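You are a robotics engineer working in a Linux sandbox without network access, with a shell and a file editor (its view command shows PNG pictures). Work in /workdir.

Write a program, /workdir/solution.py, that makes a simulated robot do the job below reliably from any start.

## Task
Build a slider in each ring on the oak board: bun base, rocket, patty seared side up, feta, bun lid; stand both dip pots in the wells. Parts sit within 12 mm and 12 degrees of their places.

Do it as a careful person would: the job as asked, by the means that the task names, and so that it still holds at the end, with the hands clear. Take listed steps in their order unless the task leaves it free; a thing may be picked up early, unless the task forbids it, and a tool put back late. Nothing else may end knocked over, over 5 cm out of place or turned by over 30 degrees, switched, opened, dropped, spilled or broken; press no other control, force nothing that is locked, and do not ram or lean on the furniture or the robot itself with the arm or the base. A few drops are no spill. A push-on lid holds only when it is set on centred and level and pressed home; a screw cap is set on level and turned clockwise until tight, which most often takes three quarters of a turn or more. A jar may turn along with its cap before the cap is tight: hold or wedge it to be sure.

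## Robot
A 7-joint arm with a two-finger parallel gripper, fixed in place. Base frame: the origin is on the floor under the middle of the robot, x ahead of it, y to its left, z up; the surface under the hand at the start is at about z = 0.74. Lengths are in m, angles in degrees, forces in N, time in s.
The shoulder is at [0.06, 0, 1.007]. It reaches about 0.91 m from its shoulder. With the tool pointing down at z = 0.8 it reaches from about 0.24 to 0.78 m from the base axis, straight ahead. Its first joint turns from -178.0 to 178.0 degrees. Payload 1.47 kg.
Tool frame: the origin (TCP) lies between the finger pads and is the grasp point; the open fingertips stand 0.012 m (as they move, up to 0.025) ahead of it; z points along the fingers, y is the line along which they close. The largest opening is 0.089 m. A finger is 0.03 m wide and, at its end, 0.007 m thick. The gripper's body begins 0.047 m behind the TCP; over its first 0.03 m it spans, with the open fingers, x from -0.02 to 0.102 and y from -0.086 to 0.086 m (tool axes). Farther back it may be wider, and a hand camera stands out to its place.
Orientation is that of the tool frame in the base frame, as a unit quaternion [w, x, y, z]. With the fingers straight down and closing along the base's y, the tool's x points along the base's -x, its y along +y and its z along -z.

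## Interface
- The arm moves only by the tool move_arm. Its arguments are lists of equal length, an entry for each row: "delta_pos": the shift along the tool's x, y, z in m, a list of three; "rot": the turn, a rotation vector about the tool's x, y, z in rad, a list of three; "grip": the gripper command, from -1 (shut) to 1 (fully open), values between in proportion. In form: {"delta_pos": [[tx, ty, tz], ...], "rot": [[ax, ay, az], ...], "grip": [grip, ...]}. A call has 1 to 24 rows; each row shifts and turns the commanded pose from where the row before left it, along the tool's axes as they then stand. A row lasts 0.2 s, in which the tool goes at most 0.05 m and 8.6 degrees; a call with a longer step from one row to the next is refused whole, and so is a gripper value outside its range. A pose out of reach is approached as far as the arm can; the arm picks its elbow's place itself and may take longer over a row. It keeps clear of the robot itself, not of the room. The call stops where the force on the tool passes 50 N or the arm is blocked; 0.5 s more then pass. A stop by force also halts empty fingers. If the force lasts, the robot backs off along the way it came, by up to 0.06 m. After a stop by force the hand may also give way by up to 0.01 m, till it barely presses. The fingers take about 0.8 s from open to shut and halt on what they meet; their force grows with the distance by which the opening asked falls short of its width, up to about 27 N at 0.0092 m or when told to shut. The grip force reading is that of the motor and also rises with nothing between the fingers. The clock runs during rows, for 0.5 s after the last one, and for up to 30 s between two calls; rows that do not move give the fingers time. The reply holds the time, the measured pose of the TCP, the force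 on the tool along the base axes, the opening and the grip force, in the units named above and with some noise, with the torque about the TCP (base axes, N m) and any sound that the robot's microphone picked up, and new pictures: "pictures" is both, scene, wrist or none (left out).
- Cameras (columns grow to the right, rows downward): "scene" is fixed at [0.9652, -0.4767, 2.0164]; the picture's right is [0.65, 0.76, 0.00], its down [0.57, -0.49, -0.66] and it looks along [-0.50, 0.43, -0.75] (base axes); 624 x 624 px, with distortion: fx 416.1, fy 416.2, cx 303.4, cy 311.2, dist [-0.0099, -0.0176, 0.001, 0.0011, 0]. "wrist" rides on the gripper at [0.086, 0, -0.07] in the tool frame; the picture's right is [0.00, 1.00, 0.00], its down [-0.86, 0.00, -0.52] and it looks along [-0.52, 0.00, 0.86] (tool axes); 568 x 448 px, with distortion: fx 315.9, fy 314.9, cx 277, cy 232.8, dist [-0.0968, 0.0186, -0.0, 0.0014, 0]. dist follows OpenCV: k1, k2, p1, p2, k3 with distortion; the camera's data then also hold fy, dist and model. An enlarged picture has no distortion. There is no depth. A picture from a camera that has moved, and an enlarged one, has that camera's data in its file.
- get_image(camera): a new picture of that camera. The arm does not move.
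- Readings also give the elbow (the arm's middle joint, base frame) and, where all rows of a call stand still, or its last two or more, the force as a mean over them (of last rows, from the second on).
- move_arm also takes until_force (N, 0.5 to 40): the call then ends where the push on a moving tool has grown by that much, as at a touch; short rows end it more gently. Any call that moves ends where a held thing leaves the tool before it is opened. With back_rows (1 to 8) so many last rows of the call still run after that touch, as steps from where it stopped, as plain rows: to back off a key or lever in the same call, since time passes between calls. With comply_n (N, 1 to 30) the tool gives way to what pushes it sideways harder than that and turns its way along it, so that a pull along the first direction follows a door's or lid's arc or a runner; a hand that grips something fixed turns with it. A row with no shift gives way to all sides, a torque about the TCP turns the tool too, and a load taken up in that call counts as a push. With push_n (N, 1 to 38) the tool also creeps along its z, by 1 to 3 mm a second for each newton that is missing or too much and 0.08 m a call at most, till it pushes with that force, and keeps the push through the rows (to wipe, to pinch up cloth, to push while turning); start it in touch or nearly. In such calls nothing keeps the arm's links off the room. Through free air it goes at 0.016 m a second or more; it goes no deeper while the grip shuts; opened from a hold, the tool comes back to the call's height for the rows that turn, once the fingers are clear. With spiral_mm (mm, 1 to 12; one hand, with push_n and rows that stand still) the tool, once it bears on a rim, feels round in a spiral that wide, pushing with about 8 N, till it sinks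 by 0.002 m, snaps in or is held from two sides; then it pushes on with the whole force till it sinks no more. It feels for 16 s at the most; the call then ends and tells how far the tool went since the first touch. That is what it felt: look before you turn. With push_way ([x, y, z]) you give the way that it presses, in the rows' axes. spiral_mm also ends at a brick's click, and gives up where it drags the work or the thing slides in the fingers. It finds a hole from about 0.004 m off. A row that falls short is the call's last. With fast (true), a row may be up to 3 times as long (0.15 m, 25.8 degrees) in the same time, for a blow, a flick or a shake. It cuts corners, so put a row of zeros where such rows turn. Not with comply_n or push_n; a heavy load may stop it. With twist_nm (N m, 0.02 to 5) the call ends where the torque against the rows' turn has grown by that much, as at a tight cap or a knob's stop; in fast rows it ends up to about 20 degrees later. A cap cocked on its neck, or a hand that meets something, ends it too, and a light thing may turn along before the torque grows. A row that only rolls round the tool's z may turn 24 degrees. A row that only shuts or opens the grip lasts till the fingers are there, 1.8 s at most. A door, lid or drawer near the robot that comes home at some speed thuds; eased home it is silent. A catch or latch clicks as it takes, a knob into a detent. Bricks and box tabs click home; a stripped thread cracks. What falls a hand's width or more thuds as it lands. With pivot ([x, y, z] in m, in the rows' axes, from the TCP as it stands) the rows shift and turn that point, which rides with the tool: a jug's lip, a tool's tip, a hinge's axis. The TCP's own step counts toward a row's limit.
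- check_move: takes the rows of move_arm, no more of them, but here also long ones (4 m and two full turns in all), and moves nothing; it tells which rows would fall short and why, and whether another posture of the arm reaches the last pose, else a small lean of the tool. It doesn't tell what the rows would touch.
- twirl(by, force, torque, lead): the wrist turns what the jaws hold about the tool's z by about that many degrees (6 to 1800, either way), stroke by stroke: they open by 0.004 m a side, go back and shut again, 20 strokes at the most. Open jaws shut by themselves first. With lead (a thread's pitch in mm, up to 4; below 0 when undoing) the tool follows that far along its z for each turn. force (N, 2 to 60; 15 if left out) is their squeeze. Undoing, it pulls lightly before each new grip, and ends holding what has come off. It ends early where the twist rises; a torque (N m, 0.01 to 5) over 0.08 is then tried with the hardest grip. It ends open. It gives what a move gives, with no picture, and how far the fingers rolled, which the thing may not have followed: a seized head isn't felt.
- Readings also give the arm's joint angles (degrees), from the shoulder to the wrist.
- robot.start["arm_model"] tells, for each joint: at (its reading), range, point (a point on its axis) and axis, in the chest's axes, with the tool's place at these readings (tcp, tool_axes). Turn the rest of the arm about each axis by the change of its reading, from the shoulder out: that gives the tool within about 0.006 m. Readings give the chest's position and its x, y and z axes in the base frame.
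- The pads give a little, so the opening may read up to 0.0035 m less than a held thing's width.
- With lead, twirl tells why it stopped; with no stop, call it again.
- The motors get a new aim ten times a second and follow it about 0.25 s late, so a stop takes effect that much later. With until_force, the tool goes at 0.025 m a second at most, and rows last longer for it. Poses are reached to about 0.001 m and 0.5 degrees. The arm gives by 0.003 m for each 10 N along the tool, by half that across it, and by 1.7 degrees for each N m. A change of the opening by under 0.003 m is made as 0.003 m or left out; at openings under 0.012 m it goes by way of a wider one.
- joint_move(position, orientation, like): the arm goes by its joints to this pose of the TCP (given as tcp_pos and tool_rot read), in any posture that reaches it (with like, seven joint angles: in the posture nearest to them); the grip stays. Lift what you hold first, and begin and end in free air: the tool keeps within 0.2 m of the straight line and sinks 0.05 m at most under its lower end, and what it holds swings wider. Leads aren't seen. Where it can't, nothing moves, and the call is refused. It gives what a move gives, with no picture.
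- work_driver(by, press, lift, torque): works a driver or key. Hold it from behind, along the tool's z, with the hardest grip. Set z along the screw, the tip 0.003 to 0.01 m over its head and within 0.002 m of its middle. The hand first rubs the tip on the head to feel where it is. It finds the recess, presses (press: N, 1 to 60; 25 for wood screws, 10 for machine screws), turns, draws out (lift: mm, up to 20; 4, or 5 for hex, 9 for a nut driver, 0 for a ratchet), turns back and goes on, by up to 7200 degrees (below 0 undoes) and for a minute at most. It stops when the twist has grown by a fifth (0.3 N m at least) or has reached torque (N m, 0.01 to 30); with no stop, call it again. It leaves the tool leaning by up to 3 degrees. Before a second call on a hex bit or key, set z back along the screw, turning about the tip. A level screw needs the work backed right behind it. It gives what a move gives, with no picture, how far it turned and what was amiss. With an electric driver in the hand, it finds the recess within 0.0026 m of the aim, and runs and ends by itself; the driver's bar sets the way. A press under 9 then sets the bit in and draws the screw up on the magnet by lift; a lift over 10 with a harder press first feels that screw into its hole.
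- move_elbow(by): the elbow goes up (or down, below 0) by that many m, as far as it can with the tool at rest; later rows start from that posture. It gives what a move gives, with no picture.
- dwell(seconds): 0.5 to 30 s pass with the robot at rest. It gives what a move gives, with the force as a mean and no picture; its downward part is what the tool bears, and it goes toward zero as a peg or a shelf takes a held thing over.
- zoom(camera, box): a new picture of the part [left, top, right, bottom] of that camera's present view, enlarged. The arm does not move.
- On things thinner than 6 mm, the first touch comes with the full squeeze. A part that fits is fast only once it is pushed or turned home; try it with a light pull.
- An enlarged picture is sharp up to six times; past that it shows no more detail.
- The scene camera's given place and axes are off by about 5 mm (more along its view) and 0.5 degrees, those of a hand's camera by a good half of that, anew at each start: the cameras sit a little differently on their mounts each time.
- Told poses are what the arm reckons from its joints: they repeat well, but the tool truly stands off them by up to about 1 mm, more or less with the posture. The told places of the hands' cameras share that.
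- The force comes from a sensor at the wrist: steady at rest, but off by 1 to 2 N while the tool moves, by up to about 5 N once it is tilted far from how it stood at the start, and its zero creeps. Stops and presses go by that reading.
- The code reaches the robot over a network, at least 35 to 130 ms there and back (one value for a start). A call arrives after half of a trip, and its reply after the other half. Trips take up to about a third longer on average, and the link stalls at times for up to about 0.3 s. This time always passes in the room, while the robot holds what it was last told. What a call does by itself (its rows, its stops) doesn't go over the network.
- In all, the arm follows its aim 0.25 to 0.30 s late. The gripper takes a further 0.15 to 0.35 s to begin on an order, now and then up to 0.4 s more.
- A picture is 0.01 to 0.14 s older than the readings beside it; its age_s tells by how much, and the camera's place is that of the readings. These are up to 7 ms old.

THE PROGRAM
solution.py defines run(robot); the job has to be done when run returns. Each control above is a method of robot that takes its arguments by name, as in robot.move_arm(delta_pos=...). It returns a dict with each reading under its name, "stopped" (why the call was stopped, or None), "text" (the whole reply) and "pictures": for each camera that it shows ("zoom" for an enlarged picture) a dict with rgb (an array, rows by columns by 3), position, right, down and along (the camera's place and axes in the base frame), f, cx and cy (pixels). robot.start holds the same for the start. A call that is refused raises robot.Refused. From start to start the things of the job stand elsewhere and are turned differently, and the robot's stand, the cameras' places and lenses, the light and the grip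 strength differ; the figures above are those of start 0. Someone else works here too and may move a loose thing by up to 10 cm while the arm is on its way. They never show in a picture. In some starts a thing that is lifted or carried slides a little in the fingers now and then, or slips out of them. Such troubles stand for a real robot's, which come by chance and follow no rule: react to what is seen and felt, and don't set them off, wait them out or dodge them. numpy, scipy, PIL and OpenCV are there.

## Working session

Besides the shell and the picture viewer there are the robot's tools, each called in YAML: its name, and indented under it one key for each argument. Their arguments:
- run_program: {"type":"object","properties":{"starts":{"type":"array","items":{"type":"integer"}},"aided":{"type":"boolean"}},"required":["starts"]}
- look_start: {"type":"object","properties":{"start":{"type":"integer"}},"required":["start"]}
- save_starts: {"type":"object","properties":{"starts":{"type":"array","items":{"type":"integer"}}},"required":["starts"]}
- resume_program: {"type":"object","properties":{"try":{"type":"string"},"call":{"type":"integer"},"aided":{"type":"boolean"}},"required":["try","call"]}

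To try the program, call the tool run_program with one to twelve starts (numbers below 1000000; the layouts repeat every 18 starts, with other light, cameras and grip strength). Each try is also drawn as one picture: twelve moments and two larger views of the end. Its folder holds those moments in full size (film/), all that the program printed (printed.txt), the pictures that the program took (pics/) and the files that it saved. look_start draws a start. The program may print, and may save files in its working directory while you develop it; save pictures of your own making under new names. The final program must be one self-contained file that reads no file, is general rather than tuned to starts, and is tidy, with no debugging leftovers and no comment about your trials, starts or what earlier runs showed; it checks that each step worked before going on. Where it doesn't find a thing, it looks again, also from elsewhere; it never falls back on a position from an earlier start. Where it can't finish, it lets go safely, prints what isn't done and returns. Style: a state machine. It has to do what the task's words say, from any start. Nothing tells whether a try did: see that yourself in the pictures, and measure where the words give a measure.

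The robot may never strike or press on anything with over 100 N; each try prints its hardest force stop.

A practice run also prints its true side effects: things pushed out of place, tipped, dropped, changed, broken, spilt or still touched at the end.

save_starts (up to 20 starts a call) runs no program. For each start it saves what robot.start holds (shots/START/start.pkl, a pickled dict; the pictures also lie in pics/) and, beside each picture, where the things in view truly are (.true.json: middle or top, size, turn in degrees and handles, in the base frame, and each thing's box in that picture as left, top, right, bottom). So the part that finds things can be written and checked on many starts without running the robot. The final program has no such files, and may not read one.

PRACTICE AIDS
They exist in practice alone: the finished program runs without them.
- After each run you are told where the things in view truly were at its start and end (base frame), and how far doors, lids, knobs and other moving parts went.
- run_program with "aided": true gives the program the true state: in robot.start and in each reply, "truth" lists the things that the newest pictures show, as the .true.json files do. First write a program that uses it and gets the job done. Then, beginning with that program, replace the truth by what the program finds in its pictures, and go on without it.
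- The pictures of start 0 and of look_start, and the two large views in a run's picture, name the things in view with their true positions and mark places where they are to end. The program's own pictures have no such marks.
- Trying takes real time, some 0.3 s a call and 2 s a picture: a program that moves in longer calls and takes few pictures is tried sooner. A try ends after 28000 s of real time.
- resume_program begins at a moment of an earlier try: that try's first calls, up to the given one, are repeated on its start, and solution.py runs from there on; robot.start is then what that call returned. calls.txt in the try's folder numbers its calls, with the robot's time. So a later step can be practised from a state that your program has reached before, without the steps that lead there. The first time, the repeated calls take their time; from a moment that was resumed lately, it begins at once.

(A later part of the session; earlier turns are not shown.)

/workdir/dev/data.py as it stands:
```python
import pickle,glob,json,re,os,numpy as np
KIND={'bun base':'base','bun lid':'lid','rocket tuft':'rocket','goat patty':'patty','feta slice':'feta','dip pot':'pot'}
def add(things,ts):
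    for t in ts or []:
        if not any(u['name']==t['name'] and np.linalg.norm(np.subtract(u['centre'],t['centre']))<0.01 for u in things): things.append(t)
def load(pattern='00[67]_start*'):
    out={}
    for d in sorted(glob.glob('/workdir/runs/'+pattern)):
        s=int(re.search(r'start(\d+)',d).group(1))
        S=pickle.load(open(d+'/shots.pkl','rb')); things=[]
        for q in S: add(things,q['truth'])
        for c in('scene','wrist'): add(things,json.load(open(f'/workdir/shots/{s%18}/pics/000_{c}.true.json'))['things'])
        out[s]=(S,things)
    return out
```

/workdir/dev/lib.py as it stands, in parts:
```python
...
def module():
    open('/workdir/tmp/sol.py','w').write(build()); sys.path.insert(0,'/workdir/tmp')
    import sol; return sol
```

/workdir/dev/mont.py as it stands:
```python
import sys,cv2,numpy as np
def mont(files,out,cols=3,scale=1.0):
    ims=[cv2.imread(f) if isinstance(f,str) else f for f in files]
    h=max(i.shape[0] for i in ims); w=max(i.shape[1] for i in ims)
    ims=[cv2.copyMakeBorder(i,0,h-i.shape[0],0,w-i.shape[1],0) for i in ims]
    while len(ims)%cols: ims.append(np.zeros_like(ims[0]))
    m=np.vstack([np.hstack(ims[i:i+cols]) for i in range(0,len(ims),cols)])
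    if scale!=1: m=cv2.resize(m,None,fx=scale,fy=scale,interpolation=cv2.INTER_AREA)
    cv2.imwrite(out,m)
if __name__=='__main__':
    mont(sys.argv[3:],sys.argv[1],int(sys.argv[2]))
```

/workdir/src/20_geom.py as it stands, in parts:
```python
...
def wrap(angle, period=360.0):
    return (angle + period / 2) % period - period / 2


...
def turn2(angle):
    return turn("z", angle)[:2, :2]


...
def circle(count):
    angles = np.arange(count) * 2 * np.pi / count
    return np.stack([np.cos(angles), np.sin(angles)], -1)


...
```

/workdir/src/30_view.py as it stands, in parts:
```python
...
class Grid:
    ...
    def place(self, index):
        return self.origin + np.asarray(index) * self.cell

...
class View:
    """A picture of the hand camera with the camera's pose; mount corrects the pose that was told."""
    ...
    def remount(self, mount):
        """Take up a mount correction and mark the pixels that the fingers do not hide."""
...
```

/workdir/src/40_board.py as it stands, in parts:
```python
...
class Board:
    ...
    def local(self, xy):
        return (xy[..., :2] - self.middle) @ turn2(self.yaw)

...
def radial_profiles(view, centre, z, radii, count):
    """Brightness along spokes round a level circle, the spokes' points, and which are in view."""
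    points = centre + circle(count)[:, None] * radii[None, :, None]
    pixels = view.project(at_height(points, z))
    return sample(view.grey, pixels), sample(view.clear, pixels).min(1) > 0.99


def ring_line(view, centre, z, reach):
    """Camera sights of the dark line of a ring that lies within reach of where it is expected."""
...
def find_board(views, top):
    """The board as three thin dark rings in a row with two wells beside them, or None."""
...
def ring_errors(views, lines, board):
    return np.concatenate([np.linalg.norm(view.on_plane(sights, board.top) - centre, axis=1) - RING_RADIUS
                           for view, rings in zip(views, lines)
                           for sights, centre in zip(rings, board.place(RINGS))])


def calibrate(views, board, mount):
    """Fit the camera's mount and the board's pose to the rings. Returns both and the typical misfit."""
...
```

```bash
cd /workdir; cat > tmp/cal2.py <<'E'
import sys,time; sys.path.insert(0,'/workdir/dev')
from data import *; from lib import module; import cv2
from scipy.optimize import least_squares
m=module(); np.set_printoptions(precision=1,suppress=True,linewidth=200)
D=load(); out={}; W=[]; RR=[]
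for s,(S,T) in D.items():
    V=[m.View(q['pic'],(q['p'],q['R']),q['width'],np.zeros(6)) for q in S[:9] if q['tag'] in('survey','board')]
    b=m.find_board(V[:5],0.758)
    bt=[t for t in T if t['name'].startswith('oak')][0]
    mount,b2,mis=m.calibrate(V,b,np.zeros(6))
    loc=(b2.middle-bt['centre'][:2])@m.turn2(bt['yaw'])
    for v in V: v.remount(mount)
    lines=[[m.ring_line(v,c,b2.top,0.002) for c in b2.place(m.RINGS)] for v in V[5:]]
    e=m.ring_errors(V[5:],lines,b2); RR.append(np.median(e))
    per=[]
    for v,l in zip(V[5:],lines):
        r=least_squares(lambda x:m.ring_errors([v],[l],m.Board(b2.middle+x,b2.yaw,b2.top))-np.median(e),[0,0]); per.append(r.x*1e3)
    print(s,'mount',mount[:3]*1e3,np.degrees(mount[3:])*10,'board',loc*1e3,'%.1f'%m.wrap(b2.yaw-bt['yaw']),'z %.1f'%((b2.top-.758)*1e3),'mis %.2f'%(mis*1e3),*per)
    out[s]=(mount,b2.middle,b2.yaw,b2.top)
    for v in V[5:]:
        for k,w in enumerate(b2.place(m.WELLS)):
            radii=np.arange(0.017,0.026,0.00025)
            prof,seen=m.radial_profiles(v,w,b2.top,radii,48); g=np.gradient(cv2.GaussianBlur(prof,(7,1),1.5),axis=1)
            j=g.argmax(1); ok=seen&(g.max(1)>0.012)
            if ok.sum()<36: continue
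            P=b2.local(w+m.circle(48)[ok]*radii[j[ok],None])
            r=least_squares(lambda x:np.linalg.norm(P-x[:2],axis=1)-x[2],[*m.WELLS[k],0.021],loss='soft_l1',f_scale=0.0003).x
            W.append([abs(r[0]),r[1],r[2]])
print(np.mean(RR)*1e3); W=np.array(W)*1e3; print(len(W),np.round(np.median(W,0),2).tolist(),W.std(0))
pickle.dump(out,open('/workdir/tmp/cal.pkl','wb'))
ims=[]
S=pickle.load(open('/workdir/runs/004_start0/shots.pkl','rb'))
for q in [D[19][0][0],D[19][0][12]]+[S[i] for i in (1,5,9,17)]:
    v=m.View(q['pic'],(q['p'],q['R']),q['width'],out[19][0])
    im=v.rgb[...,::-1].copy(); cs,_=cv2.findContours((v.clear<.5).astype('u1'),cv2.RETR_LIST,cv2.CHAIN_APPROX_NONE); cv2.drawContours(im,cs,-1,(0,255,0),1); ims.append(im)
from mont import mont; mont(ims,'/workdir/tmp/m1.png',3)
E
python3 tmp/cal2.py
```

```text
16 mount [-1.5 -3.2 -3.4] [-2.9  0.2  0.1] board [ 0.2 33.5] -0.4 z -0.5 mis 0.25 [-0.2 -0.1] [-0.   0.1] [-0.1  0.1] [ 0.1 -0.3]
17 mount [ 3.  -1.3 -5.5] [-3.7  0.5 -1.8] board [-0.8 36.4] 0.3 z -0.7 mis 0.24 [ 0.  -0.2] [-0.1  0.2] [-0.2 -0.1] [-0.  -0.3]
3 mount [-0.1 -0.7 -3.6] [-2.2  2.1  1.7] board [-0.4 34.9] 0.4 z -0.4 mis 0.24 [-0.1  0.1] [ 0.  -0.2] [0.1 0.1] [-0.  -0.1]
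19 mount [-0.3  0.6 -0.3] [ 0.2 -1.  -1.7] board [ 1.1 34.9] -0.2 z 0.3 mis 0.25 [-0.1  0.1] [ 0.1 -0.2] [0.1 0.1] [-0.  -0.1]
20 mount [ 1.6 -1.1 -3.9] [-2.6  2.5  3.5] board [-0.9 34.6] -0.0 z -0.3 mis 0.24 [-0.  -0.2] [-0.   0.2] [-0.4 -0.2] [-0.1 -0.1]
22 mount [ 1.4  0.3 -2.7] [ 0.9 -1.1  1. ] board [ 0.2 34.8] 0.0 z 0.2 mis 0.24 [-0.1 -0.1] [-0.   0.1] [-0.3 -0. ] [-0. -0.]
23 mount [-2.3  0.4 -0.6] [-2.7 -0.1  0.8] board [ 0.9 34.4] -0.0 z -1.3 mis 0.24 [-0.  -0.1] [-0.  0.] [-0.1 -0. ] [ 0.1 -0.1]
25 mount [ 3.  -0.5  0.9] [-1.5  0.  -0.5] board [-1.  35.5] 0.3 z -0.5 mis 0.25 [-0.  -0.1] [-0. -0.] [-0.2 -0.1] [-0.   0.1]
26 mount [3.6 3.  3. ] [-0.4  1.3 -1.8] board [-0.1 34.9] 0.1 z 0.4 mis 0.25 [-0. -0.] [0.  0.1] [-0.  0.] [ 0.  -0.1]
27 mount [ 0.1 -1.   4.5] [-0.3  1.8 -3.5] board [-1.9 34.8] 0.0 z -0.8 mis 0.24 [-0.1 -0.1] [0.1 0.5] [-0.1  0. ] [-0.  -0.5]
29 mount [-2.4 -4.5  2.8] [-4.8  0.7 -1.1] board [-1.7 35.3] 0.0 z -1.9 mis 0.25 [ 0.3 -0.3] [ 0. -0.] [-0.4 -0.5] [-0.4  1. ]
30 mount [-4.2  1.9  2.3] [ 2.1  1.9 -0.9] board [-1.  35.5] -0.3 z 0.3 mis 0.24 [-0.2 -0. ] [-0.  -0.1] [-0.1  0.1] [0.1 0. ]
31 mount [-2.7 -3.2  0.9] [-5.6  0.2 -1.5] board [ 1.3 36.4] -0.3 z -0.6 mis 0.24 [-0.2  0.1] [-0.1 -0.2] [0.1 0.2] [ 0.2 -0.2]
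32 mount [2.6 1.1 4.8] [0.2 1.1 0.2] board [-1.1 35.1] -0.3 z 0.2 mis 0.24 [-0.1 -0.1] [ 0.  -0.1] [-0.1  0.1] [ 0.2 -0.2]
33 mount [ 1.3  0.4 -2.1] [-3.6  0.9 -0.3] board [ 0.4 35.6] 0.2 z 0.6 mis 0.24 [-0.1 -0.1] [-0. -0.] [-0.2 -0. ] [0.  0.1]
-0.23333333333330045
119 [47.26, -81.73, 21.25] [0.3 0.3 0.2]
0 [0.4081, 0.2573, 1.0408] [0.001, -0.001, 1.0, 0.0] [ 1.  -0.5  2. ] 416.1 315.9 [-0.0, -0.0, 1.0069] [37.1, -9.1, -0.6, 114.6, -0.1, 74.4, -143.5]
     oak tasting board [0.545, 0.02, 0.749] [0.3, 0.17, 0.018] -89.0 0 [0.74, 0.758] 
     bun base [0.334, 0.337, 0.756] [0.054, 0.054, 0.016] 170.0 0 [0.748, 0.764] 
     bun base [0.422, 0.347, 0.756] [0.054, 0.054, 0.016] -83.0 0 [0.748, 0.764] 
     bun base [0.503, 0.459, 0.748] [0.054, 0.054, 0.016] -90.0 0 [0.74, 0.756] 
     rocket tuft [0.384, -0.185, 0.753] [0.05, 0.05, 0.01] -33.0 0 [0.748, 0.758] 
     rocket tuft [0.467, -0.217, 0.753] [0.05, 0.05, 0.01] -23.0 0 [0.748, 0.758] 
     rocket tuft [0.781, -0.234, 0.745] [0.05, 0.05, 0.01] -130.0 0 [0.74, 0.75] 
     goat patty [0.327, -0.301, 0.749] [0.052, 0.052, 0.018] -64.0 0 [0.74, 0.758] 
     goat patty [0.502, -0.31, 0.757] [0.052, 0.052, 0.018] -163.0 0 [0.748, 0.766] 
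     goat patty [0.693, -0.186, 0.749] [0.052, 0.052, 0.018] 19.0 0 [0.74, 0.758] 
     feta slice [0.423, -0.34, 0.753] [0.044, 0.044, 0.011] 79.0 0 [0.748, 0.759] 
     feta slice [0.33, -0.406, 0.745] [0.044, 0.044, 0.011] 66.0 0 [0.74, 0.751] 
     feta slice [0.615, -0.408, 0.753] [0.044, 0.044, 0.011] 63.0 0 [0.748, 0.759] 
     bun lid [0.368, 0.247, 0.759] [0.054, 0.054, 0.022] 170.0 0 [0.748, 0.769] 
     bun lid [0.336, 0.427, 0.751] [0.054, 0.054, 0.022] -28.0 0 [0.74, 0.762] 
     bun lid [0.523, 0.373, 0.759] [0.054, 0.054, 0.022] -138.0 0 [0.748, 0.77] 
1 [0.4514, 0.1009, 1.039] [0.0, 0.0, 1.0, -0.001] [-0.1  2.5  2.2] 353.0 315.9 [0.0001, 0.0001, 1.0071] [94.9, -40.0, -60.3, 117.9, -34.1, 85.7, -135.5]
     oak tasting board [0.456, 0.154, 0.749] [0.3, 0.17, 0.018] 170.0 0 [0.74, 0.758] 
     bun base [0.249, 0.405, 0.756] [0.054, 0.054, 0.016] 0.0 0 [0.748, 0.764] 
     bun base [0.214, 0.489, 0.753] [0.054, 0.054, 0.016] -27.0 13 [0.738, 0.768] 
     bun base [0.44, 0.434, 0.756] [0.054, 0.054, 0.016] -176.0 0 [0.748, 0.764] 
     rocket tuft [0.395, -0.099, 0.753] [0.05, 0.05, 0.01] -95.0 0 [0.748, 0.758] 
     rocket tuft [0.488, -0.123, 0.753] [0.05, 0.05, 0.01] -176.0 0 [0.748, 0.758] 
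     goat patty [0.316, -0.21, 0.757] [0.052, 0.052, 0.018] 150.0 0 [0.748, 0.766] 
     goat patty [0.45, -0.195, 0.757] [0.052, 0.052, 0.018] 80.0 0 [0.748, 0.766] 
     goat patty [0.63, -0.146, 0.749] [0.052, 0.052, 0.018] -34.0 0 [0.74, 0.758] 
     feta slice [0.488, -0.297, 0.753] [0.044, 0.044, 0.011] -56.0 0 [0.748, 0.759] 
     bun lid [0.3, 0.56, 0.751] [0.054, 0.054, 0.022] -99.0 0 [0.74, 0.762] 
     bun lid [0.354, 0.347, 0.759] [0.054, 0.054, 0.022] -143.0 0 [0.748, 0.769] 
     bun lid [0.44, 0.347, 0.759] [0.054, 0.054, 0.022] -96.0 0 [0.748, 0.769] 
     dip pot [0.618, 0.456, 0.758] [0.05, 0.05, 0.036] 38.0 0 [0.74, 0.776] 
     dip pot [0.587, 0.359, 0.758] [0.05, 0.05, 0.036] 144.0 0 [0.74, 0.776] 
     bun board [0.397, 0.39, 0.744] [0.18, 0.34, 0.008] -90.0 0 [0.74, 0.748] 
2 [0.3482, 0.1468, 1.0087] [-0.001, 0.0, 1.0, 0.0] [ 0.9 -0.1  2.3] 425.5 315.9 [-0.0001, -0.0001, 1.0068] [59.3, -34.3, -26.1, 137.6, -14.8, 74.4, -138.7]
     oak tasting board [0.584, 0.071, 0.749] [0.3, 0.17, 0.018] -99.0 0 [0.74, 0.758] 
     bun base [0.393, 0.425, 0.756] [0.054, 0.054, 0.016] 45.0 0 [0.748, 0.764] 
     bun base [0.476, 0.462, 0.748] [0.054, 0.054, 0.016] -85.0 0 [0.74, 0.756] 
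     bun base [0.587, 0.463, 0.748] [0.054, 0.054, 0.016] -117.0 0 [0.74, 0.756] 
     rocket tuft [0.385, -0.17, 0.745] [0.05, 0.05, 0.01] -123.0 0 [0.74, 0.75] 
     rocket tuft [0.429, -0.084, 0.745] [0.05, 0.05, 0.01] 72.0 0 [0.74, 0.75] 
     rocket tuft [0.658, -0.14, 0.753] [0.05, 0.05, 0.01] 14.0 0 [0.748, 0.758] 
     goat patty [0.467, -0.244, 0.757] [0.052, 0.052, 0.018] 110.0 0 [0.748, 0.766] 
     goat patty [0.552, -0.26, 0.757] [0.052, 0.052, 0.018] -163.0 0 [0.748, 0.766] 
     goat patty [0.749, -0.156, 0.749] [0.052, 0.052, 0.018] -101.0 0 [0.74, 0.758] 
     feta slice [0.395, -0.351, 0.745] [0.044, 0.044, 0.011] 151.0 0 [0.74, 0.751] 
     feta slice [0.552, -0.347, 0.753] [0.044, 0.044, 0.011] -103.0 0 [0.748, 0.759] 
     feta slice [0.669, -0.324, 0.753] [0.044, 0.044, 0.011] -178.0 0 [0.748, 0.759] 
     bun lid [0.416, 0.298, 0.759] [0.054, 0.054, 0.022] 171.0 0 [0.748, 0.769] 
     bun lid [0.502, 0.3, 0.759] [0.054, 0.054, 0.022] -142.0 0 [0.748, 0.769] 
     bun lid [0.582, 0.34, 0.759] [0.054, 0.054, 0.022] -91.0 0 [0.748, 0.769] 
3 [0.259, -0.251, 1.0253] [0.0, 0.0, 1.0, 0.0] [0.3 2.8 2.2] 399.7 315.9 [0.0002, 0.0001, 1.007] [-52.0, -31.1, 0.4, 136.0, 0.2, 75.2, 128.2]
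     oak tasting board [0.449, 0.01, 0.749] [0.3, 0.17, 0.018] -89.0 0 [0.74, 0.758] 
     bun base [0.217, 0.347, 0.754] [0.054, 0.054, 0.016] 105.0 15 [0.737, 0.77] 
     bun base [0.415, 0.451, 0.748] [0.054, 0.054, 0.016] 175.0 0 [0.74, 0.756] 
     bun base [0.44, 0.333, 0.756] [0.054, 0.054, 0.016] -176.0 0 [0.748, 0.764] 
     rocket tuft [0.251, -0.175, 0.749] [0.05, 0.05, 0.01] -29.0 10 [0.739, 0.76] 
     rocket tuft [0.395, -0.209, 0.753] [0.05, 0.05, 0.01] 71.0 0 [0.748, 0.758] 
     rocket tuft [0.671, -0.142, 0.745] [0.05, 0.05, 0.01] -10.0 0 [0.74, 0.75] 
     goat patty [0.262, -0.296, 0.754] [0.052, 0.052, 0.018] 27.0 15 [0.737, 0.772] 
     goat patty [0.475, -0.375, 0.757] [0.052, 0.052, 0.018] 167.0 0 [0.748, 0.766] 
     goat patty [0.496, -0.211, 0.757] [0.052, 0.052, 0.018] -101.0 0 [0.748, 0.766] 
     feta slice [0.226, -0.398, 0.745] [0.044, 0.044, 0.011] -156.0 0 [0.74, 0.751] 
     feta slice [0.402, -0.397, 0.753] [0.044, 0.044, 0.011] -103.0 0 [0.748, 0.759] 
     feta slice [0.548, -0.403, 0.75] [0.044, 0.044, 0.011] -100.0 13 [0.739, 0.761] 
     bun lid [0.301, 0.403, 0.755] [0.054, 0.054, 0.022] -179.0 10 [0.74, 0.77] 
     bun lid [0.353, 0.326, 0.759] [0.054, 0.054, 0.022] -61.0 0 [0.748, 0.769] 
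     bun lid [0.44, 0.247, 0.759] [0.054, 0.054, 0.022] -96.0 0 [0.748, 0.769] 
4 [0.4525, 0.0984, 1.0214] [0.0, 0.0, 1.0, 0.0] [ 0.6 -0.6  2.3] 389.8 315.9 [0.0, 0.0001, 1.007] [94.9, -41.0, -61.8, 120.3, -35.6, 83.5, -135.0]
     oak tasting board [0.597, -0.09, 0.749] [0.3, 0.17, 0.018] -90.0 0 [0.74, 0.758] 
     bun base [0.507, 0.224, 0.756] [0.054, 0.054, 0.016] -178.0 0 [0.748, 0.764] 
     bun base [0.415, 0.35, 0.748] [0.054, 0.054, 0.016] 87.0 0 [0.74, 0.756] 
     bun base [0.59, 0.234, 0.756] [0.054, 0.054, 0.016] -176.0 0 [0.748, 0.764] 
     rocket tuft [0.497, -0.295, 0.753] [0.05, 0.05, 0.01] 127.0 0 [0.748, 0.758] 
     rocket tuft [0.388, -0.3, 0.745] [0.05, 0.05, 0.01] 118.0 0 [0.74, 0.75] 
     rocket tuft [0.759, -0.349, 0.745] [0.05, 0.05, 0.01] 25.0 0 [0.74, 0.75] 
     goat patty [0.392, -0.398, 0.749] [0.052, 0.052, 0.018] -160.0 0 [0.74, 0.758] 
     goat patty [0.541, -0.378, 0.757] [0.052, 0.052, 0.018] 116.0 0 [0.748, 0.766] 
     goat patty [0.67, -0.314, 0.757] [0.052, 0.052, 0.018] -41.0 0 [0.748, 0.766] 
     feta slice [0.427, -0.475, 0.753] [0.044, 0.044, 0.011] -24.0 0 [0.748, 0.759] 
     feta slice [0.552, -0.497, 0.753] [0.044, 0.044, 0.011] -103.0 0 [0.748, 0.759] 
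     feta slice [0.638, -0.497, 0.753] [0.044, 0.044, 0.011] -56.0 0 [0.748, 0.759] 
     bun lid [0.369, 0.151, 0.757] [0.054, 0.054, 0.022] -39.0 16 [0.736, 0.778] 
     bun lid [0.504, 0.147, 0.759] [0.054, 0.054, 0.022] -143.0 0 [0.748, 0.769] 
     bun lid [0.59, 0.347, 0.751] [0.054, 0.054, 0.022] 103.0 0 [0.74, 0.762] 
5 [0.4508, 0.1857, 1.0705] [0.0, 0.0, 1.0, -0.001] [-0.3  2.4  2.3] 365.4 315.9 [-0.0002, -0.0001, 1.007] [97.4, -21.7, -60.2, 109.0, -19.0, 82.6, -138.4]
     oak tasting board [0.497, 0.06, 0.749] [0.3, 0.17, 0.018] -90.0 0 [0.74, 0.758] 
     bun base [0.293, 0.377, 0.756] [0.054, 0.054, 0.016] 30.0 0 [0.748, 0.764] 
     bun base [0.389, 0.348, 0.756] [0.054, 0.054, 0.016] -90.0 0 [0.748, 0.764] 
     bun base [0.49, 0.384, 0.756] [0.054, 0.054, 0.016] -176.0 0 [0.748, 0.764] 
     rocket tuft [0.362, -0.137, 0.753] [0.05, 0.05, 0.01] -48.0 0 [0.748, 0.758] 
     rocket tuft [0.452, -0.173, 0.753] [0.05, 0.05, 0.01] 137.0 0 [0.748, 0.758] 
     rocket tuft [0.538, -0.173, 0.753] [0.05, 0.05, 0.01] -176.0 0 [0.748, 0.758] 
     goat patty [0.303, -0.259, 0.753] [0.052, 0.052, 0.018] 125.0 12 [0.737, 0.769] 
     goat patty [0.452, -0.26, 0.757] [0.052, 0.052, 0.018] -163.0 0 [0.748, 0.766] 
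     goat patty [0.646, -0.142, 0.749] [0.052, 0.052, 0.018] 131.0 0 [0.74, 0.758] 
     feta slice [0.524, -0.297, 0.753] [0.044, 0.044, 0.011] -79.0 0 [0.748, 0.759] 
     bun lid [0.318, 0.297, 0.759] [0.054, 0.054, 0.022] 170.0 0 [0.748, 0.769] 
     bun lid [0.335, 0.496, 0.751] [0.054, 0.054, 0.022] 122.0 0 [0.74, 0.762] 
     bun lid [0.49, 0.297, 0.759] [0.054, 0.054, 0.022] -96.0 0 [0.748, 0.769] 
     dip pot [0.672, 0.383, 0.758] [0.05, 0.05, 0.036] 17.0 0 [0.74, 0.776] 
     dip pot [0.583, 0.325, 0.766] [0.05, 0.05, 0.036] -154.0 0 [0.748, 0.784] 
6 [0.2628, -0.2951, 1.0405] [0.001, 0.001, 1.0, -0.001] [ 0.5 -0.4  2.3] 385.8 315.9 [0.0, 0.0, 1.0072] [-54.7, -23.7, -0.7, 127.9, -0.3, 75.6, 124.9]
     oak tasting board [0.441, 0.019, 0.749] [0.3, 0.17, 0.018] -85.0 0 [0.74, 0.758] 
     bun base [0.24, 0.305, 0.756] [0.054, 0.054, 0.016] 9.0 0 [0.748, 0.764] 
     bun base [0.259, 0.461, 0.748] [0.054, 0.054, 0.016] -116.0 0 [0.74, 0.756] 
     bun base [0.43, 0.351, 0.756] [0.054, 0.054, 0.016] -174.0 0 [0.748, 0.764] 
     rocket tuft [0.246, -0.141, 0.745] [0.05, 0.05, 0.01] 107.0 0 [0.74, 0.75] 
     rocket tuft [0.425, -0.225, 0.753] [0.05, 0.05, 0.01] -133.0 0 [0.748, 0.758] 
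     rocket tuft [0.534, -0.211, 0.753] [0.05, 0.05, 0.01] 45.0 20 [0.736, 0.77] 
     goat patty [0.307, -0.261, 0.757] [0.052, 0.052, 0.018] -38.0 0 [0.748, 0.766] 
     goat patty [0.402, -0.31, 0.757] [0.052, 0.052, 0.018] -163.0 0 [0.748, 0.766] 
     goat patty [0.667, -0.183, 0.749] [0.052, 0.052, 0.018] -16.0 0 [0.74, 0.758] 
     feta slice [0.478, -0.391, 0.753] [0.044, 0.044, 0.011] 164.0 0 [0.748, 0.759] 
     feta slice [0.402, -0.397, 0.753] [0.044, 0.044, 0.011] -103.0 0 [0.748, 0.759] 
     feta slice [0.227, -0.31, 0.745] [0.044, 0.044, 0.011] 19.0 0 [0.74, 0.751] 
     bun lid [0.326, 0.367, 0.759] [0.054, 0.054, 0.022] -2.0 0 [0.748, 0.769] 
     bun lid [0.343, 0.281, 0.759] [0.054, 0.054, 0.022] 173.0 0 [0.748, 0.769] 
     bun lid [0.433, 0.264, 0.759] [0.054, 0.054, 0.022] -94.0 0 [0.748, 0.769] 
7 [0.4366, -0.307, 1.02] [0.0, -0.001, 1.0, 0.0] [-0.9  2.7  2.2] 581.4 315.9 [0.0001, -0.0, 1.0069] [-35.8, 1.5, -3.5, 106.4, 0.1, 72.1, 140.7]
     oak tasting board [0.559, -0.111, 0.749] [0.3, 0.17, 0.018] -16.0 0 [0.74, 0.758] 
     bun base [0.372, 0.219, 0.756] [0.054, 0.054, 0.016] 4.0 0 [0.748, 0.764] 
     bun base [0.358, 0.363, 0.748] [0.054, 0.054, 0.016] 47.0 0 [0.74, 0.756] 
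     bun base [0.526, 0.258, 0.756] [0.054, 0.054, 0.016] 74.0 0 [0.748, 0.764] 
     rocket tuft [0.351, -0.298, 0.749] [0.05, 0.05, 0.01] -179.0 10 [0.74, 0.759] 
     rocket tuft [0.435, -0.326, 0.753] [0.05, 0.05, 0.01] -176.0 0 [0.748, 0.758] 
     rocket tuft [0.608, -0.399, 0.753] [0.05, 0.05, 0.01] 50.0 0 [0.748, 0.758] 
     goat patty [0.357, -0.374, 0.754] [0.052, 0.052, 0.018] 62.0 13 [0.737, 0.77] 
     goat patty [0.455, -0.421, 0.757] [0.052, 0.052, 0.018] 80.0 0 [0.748, 0.766] 
     goat patty [0.77, -0.33, 0.749] [0.052, 0.052, 0.018] 170.0 0 [0.74, 0.758] 
     feta slice [0.38, -0.467, 0.753] [0.044, 0.044, 0.011] 75.0 0 [0.748, 0.759] 
     feta slice [0.502, -0.497, 0.753] [0.044, 0.044, 0.011] -103.0 0 [0.748, 0.759] 
     feta slice [0.647, -0.499, 0.75] [0.044, 0.044, 0.011] 179.0 13 [0.74, 0.761] 
     bun lid [0.368, 0.147, 0.759] [0.054, 0.054, 0.022] 170.0 0 [0.748, 0.769] 
     bun lid [0.454, 0.147, 0.759] [0.054, 0.054, 0.022] -143.0 0 [0.748, 0.769] 
     bun lid [0.54, 0.147, 0.759] [0.054, 0.054, 0.022] -96.0 0 [0.748, 0.769] 
8 [0.2126, -0.3587, 1.0832] [0.001, -0.001, 1.0, 0.001] [0.7 2.5 1.5] 339.0 315.9 [0.0001, -0.0001, 1.0069] [-67.2, -17.1, 0.1, 115.4, 0.1, 81.8, 112.9]
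     oak tasting board [0.498, -0.024, 0.749] [0.3, 0.17, 0.018] -90.0 0 [0.74, 0.758] 
     bun base [0.318, 0.283, 0.756] [0.054, 0.054, 0.016] 90.0 0 [0.748, 0.764] 
     bun base [0.404, 0.283, 0.756] [0.054, 0.054, 0.016] 137.0 0 [0.748, 0.764] 
     bun base [0.49, 0.283, 0.756] [0.054, 0.054, 0.016] -176.0 0 [0.748, 0.764] 
     rocket tuft [0.318, -0.206, 0.745] [0.05, 0.05, 0.01] -138.0 0 [0.74, 0.75] 
     rocket tuft [0.489, -0.268, 0.753] [0.05, 0.05, 0.01] -148.0 0 [0.748, 0.758] 
     rocket tuft [0.713, -0.204, 0.745] [0.05, 0.05, 0.01] 167.0 0 [0.74, 0.75] 
     goat patty [0.295, -0.307, 0.753] [0.052, 0.052, 0.018] -45.0 12 [0.737, 0.769] 
     goat patty [0.444, -0.369, 0.757] [0.052, 0.052, 0.018] -163.0 0 [0.748, 0.766] 
     goat patty [0.652, -0.358, 0.749] [0.052, 0.052, 0.018] -121.0 0 [0.74, 0.758] 
     feta slice [0.358, -0.456, 0.753] [0.044, 0.044, 0.011] -150.0 0 [0.748, 0.759] 
     feta slice [0.444, -0.456, 0.753] [0.044, 0.044, 0.011] -103.0 0 [0.748, 0.759] 
     feta slice [0.568, -0.453, 0.753] [0.044, 0.044, 0.011] 37.0 0 [0.748, 0.759] 
     bun lid [0.318, 0.197, 0.759] [0.054, 0.054, 0.022] 170.0 0 [0.748, 0.769] 
     bun lid [0.461, 0.196, 0.759] [0.054, 0.054, 0.022] -123.0 0 [0.748, 0.769] 
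     bun lid [0.395, 0.408, 0.751] [0.054, 0.054, 0.022] 15.0 0 [0.74, 0.762] 
9 [0.2433, -0.309, 1.0378] [0.0, 0.0, 1.0, 0.0] [ 1.  -0.2  2.3] 420.2 315.9 [-0.0002, -0.0, 1.0069] [-58.5, -23.3, -0.7, 128.1, -0.3, 75.2, 120.9]
     oak tasting board [0.597, -0.088, 0.749] [0.3, 0.17, 0.018] -161.0 0 [0.74, 0.758] 
     bun base [0.392, 0.258, 0.756] [0.054, 0.054, 0.016] 42.0 0 [0.748, 0.764] 
     bun base [0.504, 0.234, 0.756] [0.054, 0.054, 0.016] 137.0 0 [0.748, 0.764] 
     bun base [0.523, 0.331, 0.748] [0.054, 0.054, 0.016] 31.0 0 [0.74, 0.756] 
     rocket tuft [0.479, -0.275, 0.752] [0.05, 0.05, 0.01] 11.0 18 [0.738, 0.765] 
     rocket tuft [0.388, -0.265, 0.745] [0.05, 0.05, 0.01] -156.0 0 [0.74, 0.75] 
     rocket tuft [0.638, -0.323, 0.753] [0.05, 0.05, 0.01] -176.0 0 [0.748, 0.758] 
     goat patty [0.695, -0.45, 0.754] [0.052, 0.052, 0.018] 168.0 14 [0.738, 0.77] 
     goat patty [0.515, -0.415, 0.757] [0.052, 0.052, 0.018] -172.0 0 [0.748, 0.766] 
     goat patty [0.733, -0.331, 0.749] [0.052, 0.052, 0.018] -173.0 0 [0.74, 0.758] 
     feta slice [0.388, -0.436, 0.745] [0.044, 0.044, 0.011] -168.0 0 [0.74, 0.751] 
     feta slice [0.552, -0.497, 0.753] [0.044, 0.044, 0.011] -103.0 0 [0.748, 0.759] 
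     feta slice [0.556, -0.334, 0.753] [0.044, 0.044, 0.011] 12.0 0 [0.748, 0.759] 
     bun lid [0.418, 0.147, 0.759] [0.054, 0.054, 0.022] 170.0 0 [0.748, 0.769] 
     bun lid [0.504, 0.147, 0.759] [0.054, 0.054, 0.022] -143.0 0 [0.748, 0.769] 
     bun lid [0.59, 0.147, 0.759] [0.054, 0.054, 0.022] -96.0 0 [0.748, 0.769] 
10 [0.4572, 0.0718, 1.0153] [0.0, 0.0, 1.0, 0.0] [ 0.9 -0.4  2. ] 411.0 315.9 [0.0001, -0.0001, 1.0069] [92.6, -43.3, -62.5, 121.1, -37.7, 84.0, -137.2]
     oak tasting board [0.495, 0.111, 0.749] [0.3, 0.17, 0.018] -19.0 0 [0.74, 0.758] 
     bun base [0.281, 0.451, 0.756] [0.054, 0.054, 0.016] -13.0 0 [0.748, 0.764] 
     bun base [0.413, 0.521, 0.748] [0.054, 0.054, 0.016] -126.0 0 [0.74, 0.756] 
     bun base [0.49, 0.434, 0.756] [0.054, 0.054, 0.016] -176.0 0 [0.748, 0.764] 
     rocket tuft [0.297, -0.06, 0.745] [0.05, 0.05, 0.01] 7.0 0 [0.74, 0.75] 
     rocket tuft [0.491, -0.09, 0.753] [0.05, 0.05, 0.01] -115.0 0 [0.748, 0.758] 
     rocket tuft [0.585, -0.111, 0.752] [0.05, 0.05, 0.01] -153.0 18 [0.737, 0.767] 
     goat patty [0.351, -0.194, 0.757] [0.052, 0.052, 0.018] 173.0 0 [0.748, 0.766] 
     goat patty [0.54, -0.303, 0.757] [0.052, 0.052, 0.018] 1.0 0 [0.748, 0.766] 
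     goat patty [0.538, -0.21, 0.757] [0.052, 0.052, 0.018] -116.0 0 [0.748, 0.766] 
     feta slice [0.283, -0.206, 0.745] [0.044, 0.044, 0.011] -176.0 0 [0.74, 0.751] 
     feta slice [0.293, -0.306, 0.745] [0.044, 0.044, 0.011] 86.0 0 [0.74, 0.751] 
     feta slice [0.651, -0.248, 0.745] [0.044, 0.044, 0.011] -102.0 0 [0.74, 0.751] 
     bun lid [0.318, 0.347, 0.759] [0.054, 0.054, 0.022] 170.0 0 [0.748, 0.769] 
     bun lid [0.404, 0.347, 0.759] [0.054, 0.054, 0.022] -143.0 0 [0.748, 0.769] 
     bun lid [0.49, 0.347, 0.759] [0.054, 0.054, 0.022] -96.0 0 [0.748, 0.769] 
11 [0.4127, -0.2093, 1.0647] [0.0, -0.001, 1.0, 0.001] [ 0.9 -0.4  2. ] 426.4 315.9 [0.0, 0.0002, 1.007] [-42.7, -13.6, 10.5, 114.9, 2.6, 78.6, 147.0]
     oak tasting board [0.503, 0.065, 0.749] [0.3, 0.17, 0.018] -88.0 0 [0.74, 0.758] 
     bun base [0.325, 0.488, 0.748] [0.054, 0.054, 0.016] -95.0 0 [0.74, 0.756] 
     bun base [0.421, 0.508, 0.748] [0.054, 0.054, 0.016] -34.0 0 [0.74, 0.756] 
     bun base [0.458, 0.392, 0.756] [0.054, 0.054, 0.016] 85.0 0 [0.748, 0.764] 
     rocket tuft [0.445, -0.145, 0.753] [0.05, 0.05, 0.01] 28.0 0 [0.748, 0.758] 
     rocket tuft [0.296, -0.114, 0.745] [0.05, 0.05, 0.01] -71.0 0 [0.74, 0.75] 
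     rocket tuft [0.64, -0.116, 0.745] [0.05, 0.05, 0.01] -99.0 0 [0.74, 0.75] 
     goat patty [0.369, -0.327, 0.757] [0.052, 0.052, 0.018] -3.0 0 [0.748, 0.766] 
     goat patty [0.456, -0.235, 0.757] [0.052, 0.052, 0.018] -164.0 0 [0.748, 0.766] 
     goat patty [0.597, -0.235, 0.754] [0.052, 0.052, 0.018] -16.0 13 [0.738, 0.77] 
     feta slice [0.28, -0.352, 0.745] [0.044, 0.044, 0.011] -135.0 0 [0.74, 0.751] 
     feta slice [0.271, -0.245, 0.745] [0.044, 0.044, 0.011] 35.0 0 [0.74, 0.751] 
     feta slice [0.538, -0.347, 0.753] [0.044, 0.044, 0.011] -56.0 0 [0.748, 0.759] 
     bun lid [0.316, 0.372, 0.759] [0.054, 0.054, 0.022] 87.0 0 [0.748, 0.769] 
     bun lid [0.404, 0.297, 0.759] [0.054, 0.054, 0.022] -143.0 0 [0.748, 0.769] 
     bun lid [0.49, 0.297, 0.759] [0.054, 0.054, 0.022] -96.0 0 [0.748, 0.769] 
12 [0.4569, -0.0743, 1.0688] [0.0, -0.001, 1.0, 0.0] [0.5 2.7 2.1] 401.2 315.9 [-0.0, 0.0001, 1.007] [-96.3, -44.1, 59.3, 112.7, 36.8, 93.0, 136.2]
     oak tasting board [0.46, -0.02, 0.749] [0.3, 0.17, 0.018] -3.0 0 [0.74, 0.758] 
     bun base [0.388, 0.403, 0.748] [0.054, 0.054, 0.016] -64.0 0 [0.74, 0.756] 
     bun base [0.216, 0.295, 0.753] [0.054, 0.054, 0.016] 140.0 14 [0.736, 0.771] 
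     bun base [0.423, 0.286, 0.756] [0.054, 0.054, 0.016] -76.0 0 [0.748, 0.764] 
     rocket tuft [0.308, -0.181, 0.745] [0.05, 0.05, 0.01] -154.0 0 [0.74, 0.75] 
     rocket tuft [0.467, -0.253, 0.753] [0.05, 0.05, 0.01] 0.0 0 [0.748, 0.758] 
     rocket tuft [0.498, -0.334, 0.753] [0.05, 0.05, 0.01] 169.0 0 [0.748, 0.758] 
     goat patty [0.29, -0.365, 0.757] [0.052, 0.052, 0.018] 49.0 0 [0.748, 0.766] 
     goat patty [0.402, -0.36, 0.757] [0.052, 0.052, 0.018] -163.0 0 [0.748, 0.766] 
     goat patty [0.572, -0.201, 0.749] [0.052, 0.052, 0.018] 139.0 0 [0.74, 0.758] 
     feta slice [0.547, -0.414, 0.75] [0.044, 0.044, 0.011] -133.0 14 [0.737, 0.763] 
     bun lid [0.268, 0.197, 0.759] [0.054, 0.054, 0.022] 170.0 0 [0.748, 0.769] 
     bun lid [0.317, 0.289, 0.759] [0.054, 0.054, 0.022] -53.0 0 [0.748, 0.769] 
     bun lid [0.44, 0.197, 0.759] [0.054, 0.054, 0.022] -96.0 0 [0.748, 0.769] 
     dip pot [0.515, 0.254, 0.766] [0.05, 0.05, 0.036] -2.0 0 [0.748, 0.784] 
     dip pot [0.62, 0.191, 0.758] [0.05, 0.05, 0.036] 19.0 0 [0.74, 0.776] 
13 [0.4564, -0.0349, 0.9929] [0.0, -0.001, 1.0, 0.0] [-0.4  2.3  2.3] 368.3 315.9 [0.0001, -0.0002, 1.0071] [75.6, -43.7, -63.2, 125.1, -38.6, 80.7, -152.1]
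     oak tasting board [0.46, -0.079, 0.749] [0.3, 0.17, 0.018] -89.0 0 [0.74, 0.758] 
     bun base [0.318, 0.324, 0.748] [0.054, 0.054, 0.016] -20.0 0 [0.74, 0.756] 
     bun base [0.43, 0.328, 0.748] [0.054, 0.054, 0.016] -23.0 0 [0.74, 0.756] 
     bun base [0.44, 0.234, 0.756] [0.054, 0.054, 0.016] -176.0 0 [0.748, 0.764] 
     rocket tuft [0.378, -0.285, 0.753] [0.05, 0.05, 0.01] 161.0 0 [0.748, 0.758] 
     rocket tuft [0.615, -0.426, 0.745] [0.05, 0.05, 0.01] 115.0 0 [0.74, 0.75] 
     goat patty [0.328, -0.388, 0.757] [0.052, 0.052, 0.018] 148.0 0 [0.748, 0.766] 
     goat patty [0.414, -0.391, 0.757] [0.052, 0.052, 0.018] -165.0 0 [0.748, 0.766] 
     goat patty [0.662, -0.313, 0.749] [0.052, 0.052, 0.018] 102.0 0 [0.74, 0.758] 
     feta slice [0.278, -0.47, 0.753] [0.044, 0.044, 0.011] 1.0 21 [0.739, 0.766] 
     bun lid [0.234, 0.156, 0.759] [0.054, 0.054, 0.022] 161.0 0 [0.748, 0.769] 
     bun lid [0.354, 0.147, 0.759] [0.054, 0.054, 0.022] -143.0 0 [0.748, 0.769] 
     bun lid [0.44, 0.147, 0.759] [0.054, 0.054, 0.022] -96.0 0 [0.748, 0.769] 
     dip pot [0.616, 0.268, 0.758] [0.05, 0.05, 0.036] -34.0 0 [0.74, 0.776] 
     dip pot [0.617, 0.142, 0.758] [0.05, 0.05, 0.036] 3.0 0 [0.74, 0.776] 
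     bun board [0.397, 0.19, 0.744] [0.18, 0.34, 0.008] -90.0 0 [0.74, 0.748] 
14 [0.3845, 0.1222, 1.0903] [0.0, 0.0, 1.0, 0.001] [0.5 2.7 1.6] 338.9 315.9 [-0.0, 0.0, 1.0069] [74.1, -35.2, -37.9, 120.2, -20.7, 89.0, -138.0]
     oak tasting board [0.542, 0.015, 0.749] [0.3, 0.17, 0.018] -86.0 0 [0.74, 0.758] 
     bun base [0.355, 0.384, 0.755] [0.054, 0.054, 0.016] -122.0 19 [0.735, 0.775] 
     bun base [0.502, 0.434, 0.748] [0.054, 0.054, 0.016] -69.0 0 [0.74, 0.756] 
     bun base [0.54, 0.334, 0.756] [0.054, 0.054, 0.016] -176.0 0 [0.748, 0.764] 
     rocket tuft [0.395, -0.215, 0.753] [0.05, 0.05, 0.01] 100.0 0 [0.748, 0.758] 
     rocket tuft [0.525, -0.192, 0.753] [0.05, 0.05, 0.01] 152.0 0 [0.748, 0.758] 
     goat patty [0.422, -0.289, 0.757] [0.052, 0.052, 0.018] -101.0 0 [0.748, 0.766] 
     goat patty [0.554, -0.349, 0.757] [0.052, 0.052, 0.018] 6.0 0 [0.748, 0.766] 
     goat patty [0.63, -0.292, 0.757] [0.052, 0.052, 0.018] -11.0 0 [0.748, 0.766] 
     feta slice [0.656, -0.389, 0.753] [0.044, 0.044, 0.011] -129.0 21 [0.736, 0.769] 
     bun lid [0.368, 0.247, 0.759] [0.054, 0.054, 0.022] 170.0 0 [0.748, 0.769] 
     bun lid [0.454, 0.247, 0.759] [0.054, 0.054, 0.022] -143.0 0 [0.748, 0.769] 
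     bun lid [0.54, 0.247, 0.759] [0.054, 0.054, 0.022] -96.0 0 [0.748, 0.769] 
     dip pot [0.701, 0.358, 0.758] [0.05, 0.05, 0.036] -64.0 0 [0.74, 0.776] 
     dip pot [0.726, 0.254, 0.758] [0.05, 0.05, 0.036] -161.0 0 [0.74, 0.776] 
     bun board [0.497, 0.29, 0.744] [0.18, 0.34, 0.008] -90.0 0 [0.74, 0.748] 
15 [0.4219, -0.2664, 1.0687] [-0.001, -0.001, 1.0, 0.0] [0.7 2.2 2. ] 344.2 315.9 [0.0, -0.0, 1.0072] [-38.9, -5.8, 2.4, 106.6, 0.2, 79.2, 143.3]
     oak tasting board [0.438, 0.044, 0.749] [0.3, 0.17, 0.018] 171.0 0 [0.74, 0.758] 
     bun base [0.354, 0.346, 0.756] [0.054, 0.054, 0.016] -66.0 0 [0.748, 0.764] 
     bun base [0.257, 0.392, 0.753] [0.054, 0.054, 0.016] -154.0 14 [0.737, 0.77] 
     bun base [0.433, 0.385, 0.755] [0.054, 0.054, 0.016] 89.0 18 [0.739, 0.771] 
     rocket tuft [0.272, -0.134, 0.745] [0.05, 0.05, 0.01] -170.0 0 [0.74, 0.75] 
     rocket tuft [0.391, -0.191, 0.753] [0.05, 0.05, 0.01] -146.0 0 [0.748, 0.758] 
     rocket tuft [0.558, -0.12, 0.745] [0.05, 0.05, 0.01] -78.0 0 [0.74, 0.75] 
     goat patty [0.226, -0.294, 0.749] [0.052, 0.052, 0.018] -148.0 0 [0.74, 0.758] 
     goat patty [0.333, -0.274, 0.757] [0.052, 0.052, 0.018] -123.0 0 [0.748, 0.766] 
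     goat patty [0.672, -0.231, 0.749] [0.052, 0.052, 0.018] 119.0 0 [0.74, 0.758] 
     feta slice [0.413, -0.294, 0.753] [0.044, 0.044, 0.011] -15.0 0 [0.748, 0.759] 
     feta slice [0.415, -0.396, 0.753] [0.044, 0.044, 0.011] -103.0 0 [0.748, 0.759] 
     feta slice [0.526, -0.351, 0.753] [0.044, 0.044, 0.011] -139.0 0 [0.748, 0.759] 
     bun lid [0.436, 0.46, 0.751] [0.054, 0.054, 0.022] -77.0 0 [0.74, 0.762] 
     bun lid [0.354, 0.247, 0.759] [0.054, 0.054, 0.022] -143.0 0 [0.748, 0.769] 
     bun lid [0.44, 0.247, 0.759] [0.054, 0.054, 0.022] -96.0 0 [0.748, 0.769] 
16 [0.4562, -0.0791, 1.0124] [0.0, -0.001, 1.0, 0.0] [0.2 3.1 1.6] 401.0 315.9 [0.0, -0.0001, 1.0069] [-96.9, -47.5, 63.2, 121.0, 41.2, 86.4, 133.1]
     oak tasting board [0.54, 0.019, 0.749] [0.3, 0.17, 0.018] -84.0 0 [0.74, 0.758] 
     bun base [0.368, 0.334, 0.756] [0.054, 0.054, 0.016] 90.0 0 [0.748, 0.764] 
     bun base [0.443, 0.369, 0.756] [0.054, 0.054, 0.016] 9.0 0 [0.748, 0.764] 
     bun base [0.36, 0.415, 0.748] [0.054, 0.054, 0.016] 39.0 0 [0.74, 0.756] 
     rocket tuft [0.385, -0.185, 0.751] [0.05, 0.05, 0.01] 94.0 16 [0.74, 0.763] 
     rocket tuft [0.501, -0.21, 0.753] [0.05, 0.05, 0.01] 126.0 0 [0.748, 0.758] 
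     rocket tuft [0.591, -0.273, 0.753] [0.05, 0.05, 0.01] 51.0 0 [0.748, 0.758] 
     goat patty [0.422, -0.323, 0.757] [0.052, 0.052, 0.018] -76.0 0 [0.748, 0.766] 
     goat patty [0.752, -0.121, 0.749] [0.052, 0.052, 0.018] 75.0 0 [0.74, 0.758] 
     feta slice [0.459, -0.409, 0.753] [0.044, 0.044, 0.011] 84.0 0 [0.748, 0.759] 
     feta slice [0.593, -0.357, 0.753] [0.044, 0.044, 0.011] 169.0 0 [0.748, 0.759] 
     feta slice [0.506, -0.327, 0.753] [0.044, 0.044, 0.011] 0.0 0 [0.748, 0.759] 
     bun lid [0.433, 0.252, 0.759] [0.054, 0.054, 0.022] 169.0 0 [0.748, 0.769] 
     bun lid [0.539, 0.385, 0.758] [0.054, 0.054, 0.022] 5.0 18 [0.739, 0.777] 
     bun lid [0.522, 0.286, 0.759] [0.054, 0.054, 0.022] -170.0 0 [0.748, 0.769] 
     dip pot [0.719, 0.298, 0.758] [0.05, 0.05, 0.036] 148.0 0 [0.74, 0.776] 
17 [0.4627, 0.2668, 0.999] [0.001, 0.0, 1.0, 0.001] [-1.2  2.5  2. ] 390.4 315.9 [-0.0, -0.0001, 1.0072] [27.7, 1.4, 5.8, 110.0, -0.1, 68.5, -146.4]
     oak tasting board [0.594, 0.123, 0.749] [0.3, 0.17, 0.018] -88.0 0 [0.74, 0.758] 
     bun base [0.391, 0.464, 0.756] [0.054, 0.054, 0.016] -105.0 0 [0.748, 0.764] 
     bun base [0.542, 0.557, 0.748] [0.054, 0.054, 0.016] -154.0 0 [0.74, 0.756] 
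     bun base [0.59, 0.434, 0.756] [0.054, 0.054, 0.016] -176.0 0 [0.748, 0.764] 
     rocket tuft [0.611, -0.09, 0.753] [0.05, 0.05, 0.01] 11.0 0 [0.748, 0.758] 
     rocket tuft [0.758, -0.05, 0.745] [0.05, 0.05, 0.01] -121.0 0 [0.74, 0.75] 
     goat patty [0.466, -0.21, 0.757] [0.052, 0.052, 0.018] 150.0 0 [0.748, 0.766] 
     goat patty [0.552, -0.21, 0.757] [0.052, 0.052, 0.018] -163.0 0 [0.748, 0.766] 
     goat patty [0.81, -0.199, 0.749] [0.052, 0.052, 0.018] -138.0 0 [0.74, 0.758] 
     bun lid [0.382, 0.381, 0.759] [0.054, 0.054, 0.022] 154.0 0 [0.748, 0.769] 
     bun lid [0.504, 0.347, 0.759] [0.054, 0.054, 0.022] -143.0 0 [0.748, 0.769] 
     bun lid [0.59, 0.347, 0.759] [0.054, 0.054, 0.022] -96.0 0 [0.748, 0.769] 
     dip pot [0.678, 0.362, 0.766] [0.05, 0.05, 0.036] 93.0 0 [0.748, 0.784] 
     dip pot [0.767, 0.446, 0.758] [0.05, 0.05, 0.036] -154.0 0 [0.74, 0.776] 
     bun board [0.547, 0.39, 0.744] [0.18, 0.34, 0.008] -90.0 0 [0.74, 0.748] Traceback (most recent call last):
  File "/workdir/tmp/cal2.py", line 36, in <module>
    from mont import mont; mont(ims,'/workdir/tmp/m1.png',3)
    ^^^^^^^^^^^^^^^^^^^^^
ImportError: cannot import name 'mont' from 'mont' (/workdir/tmp/mont.py)
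```

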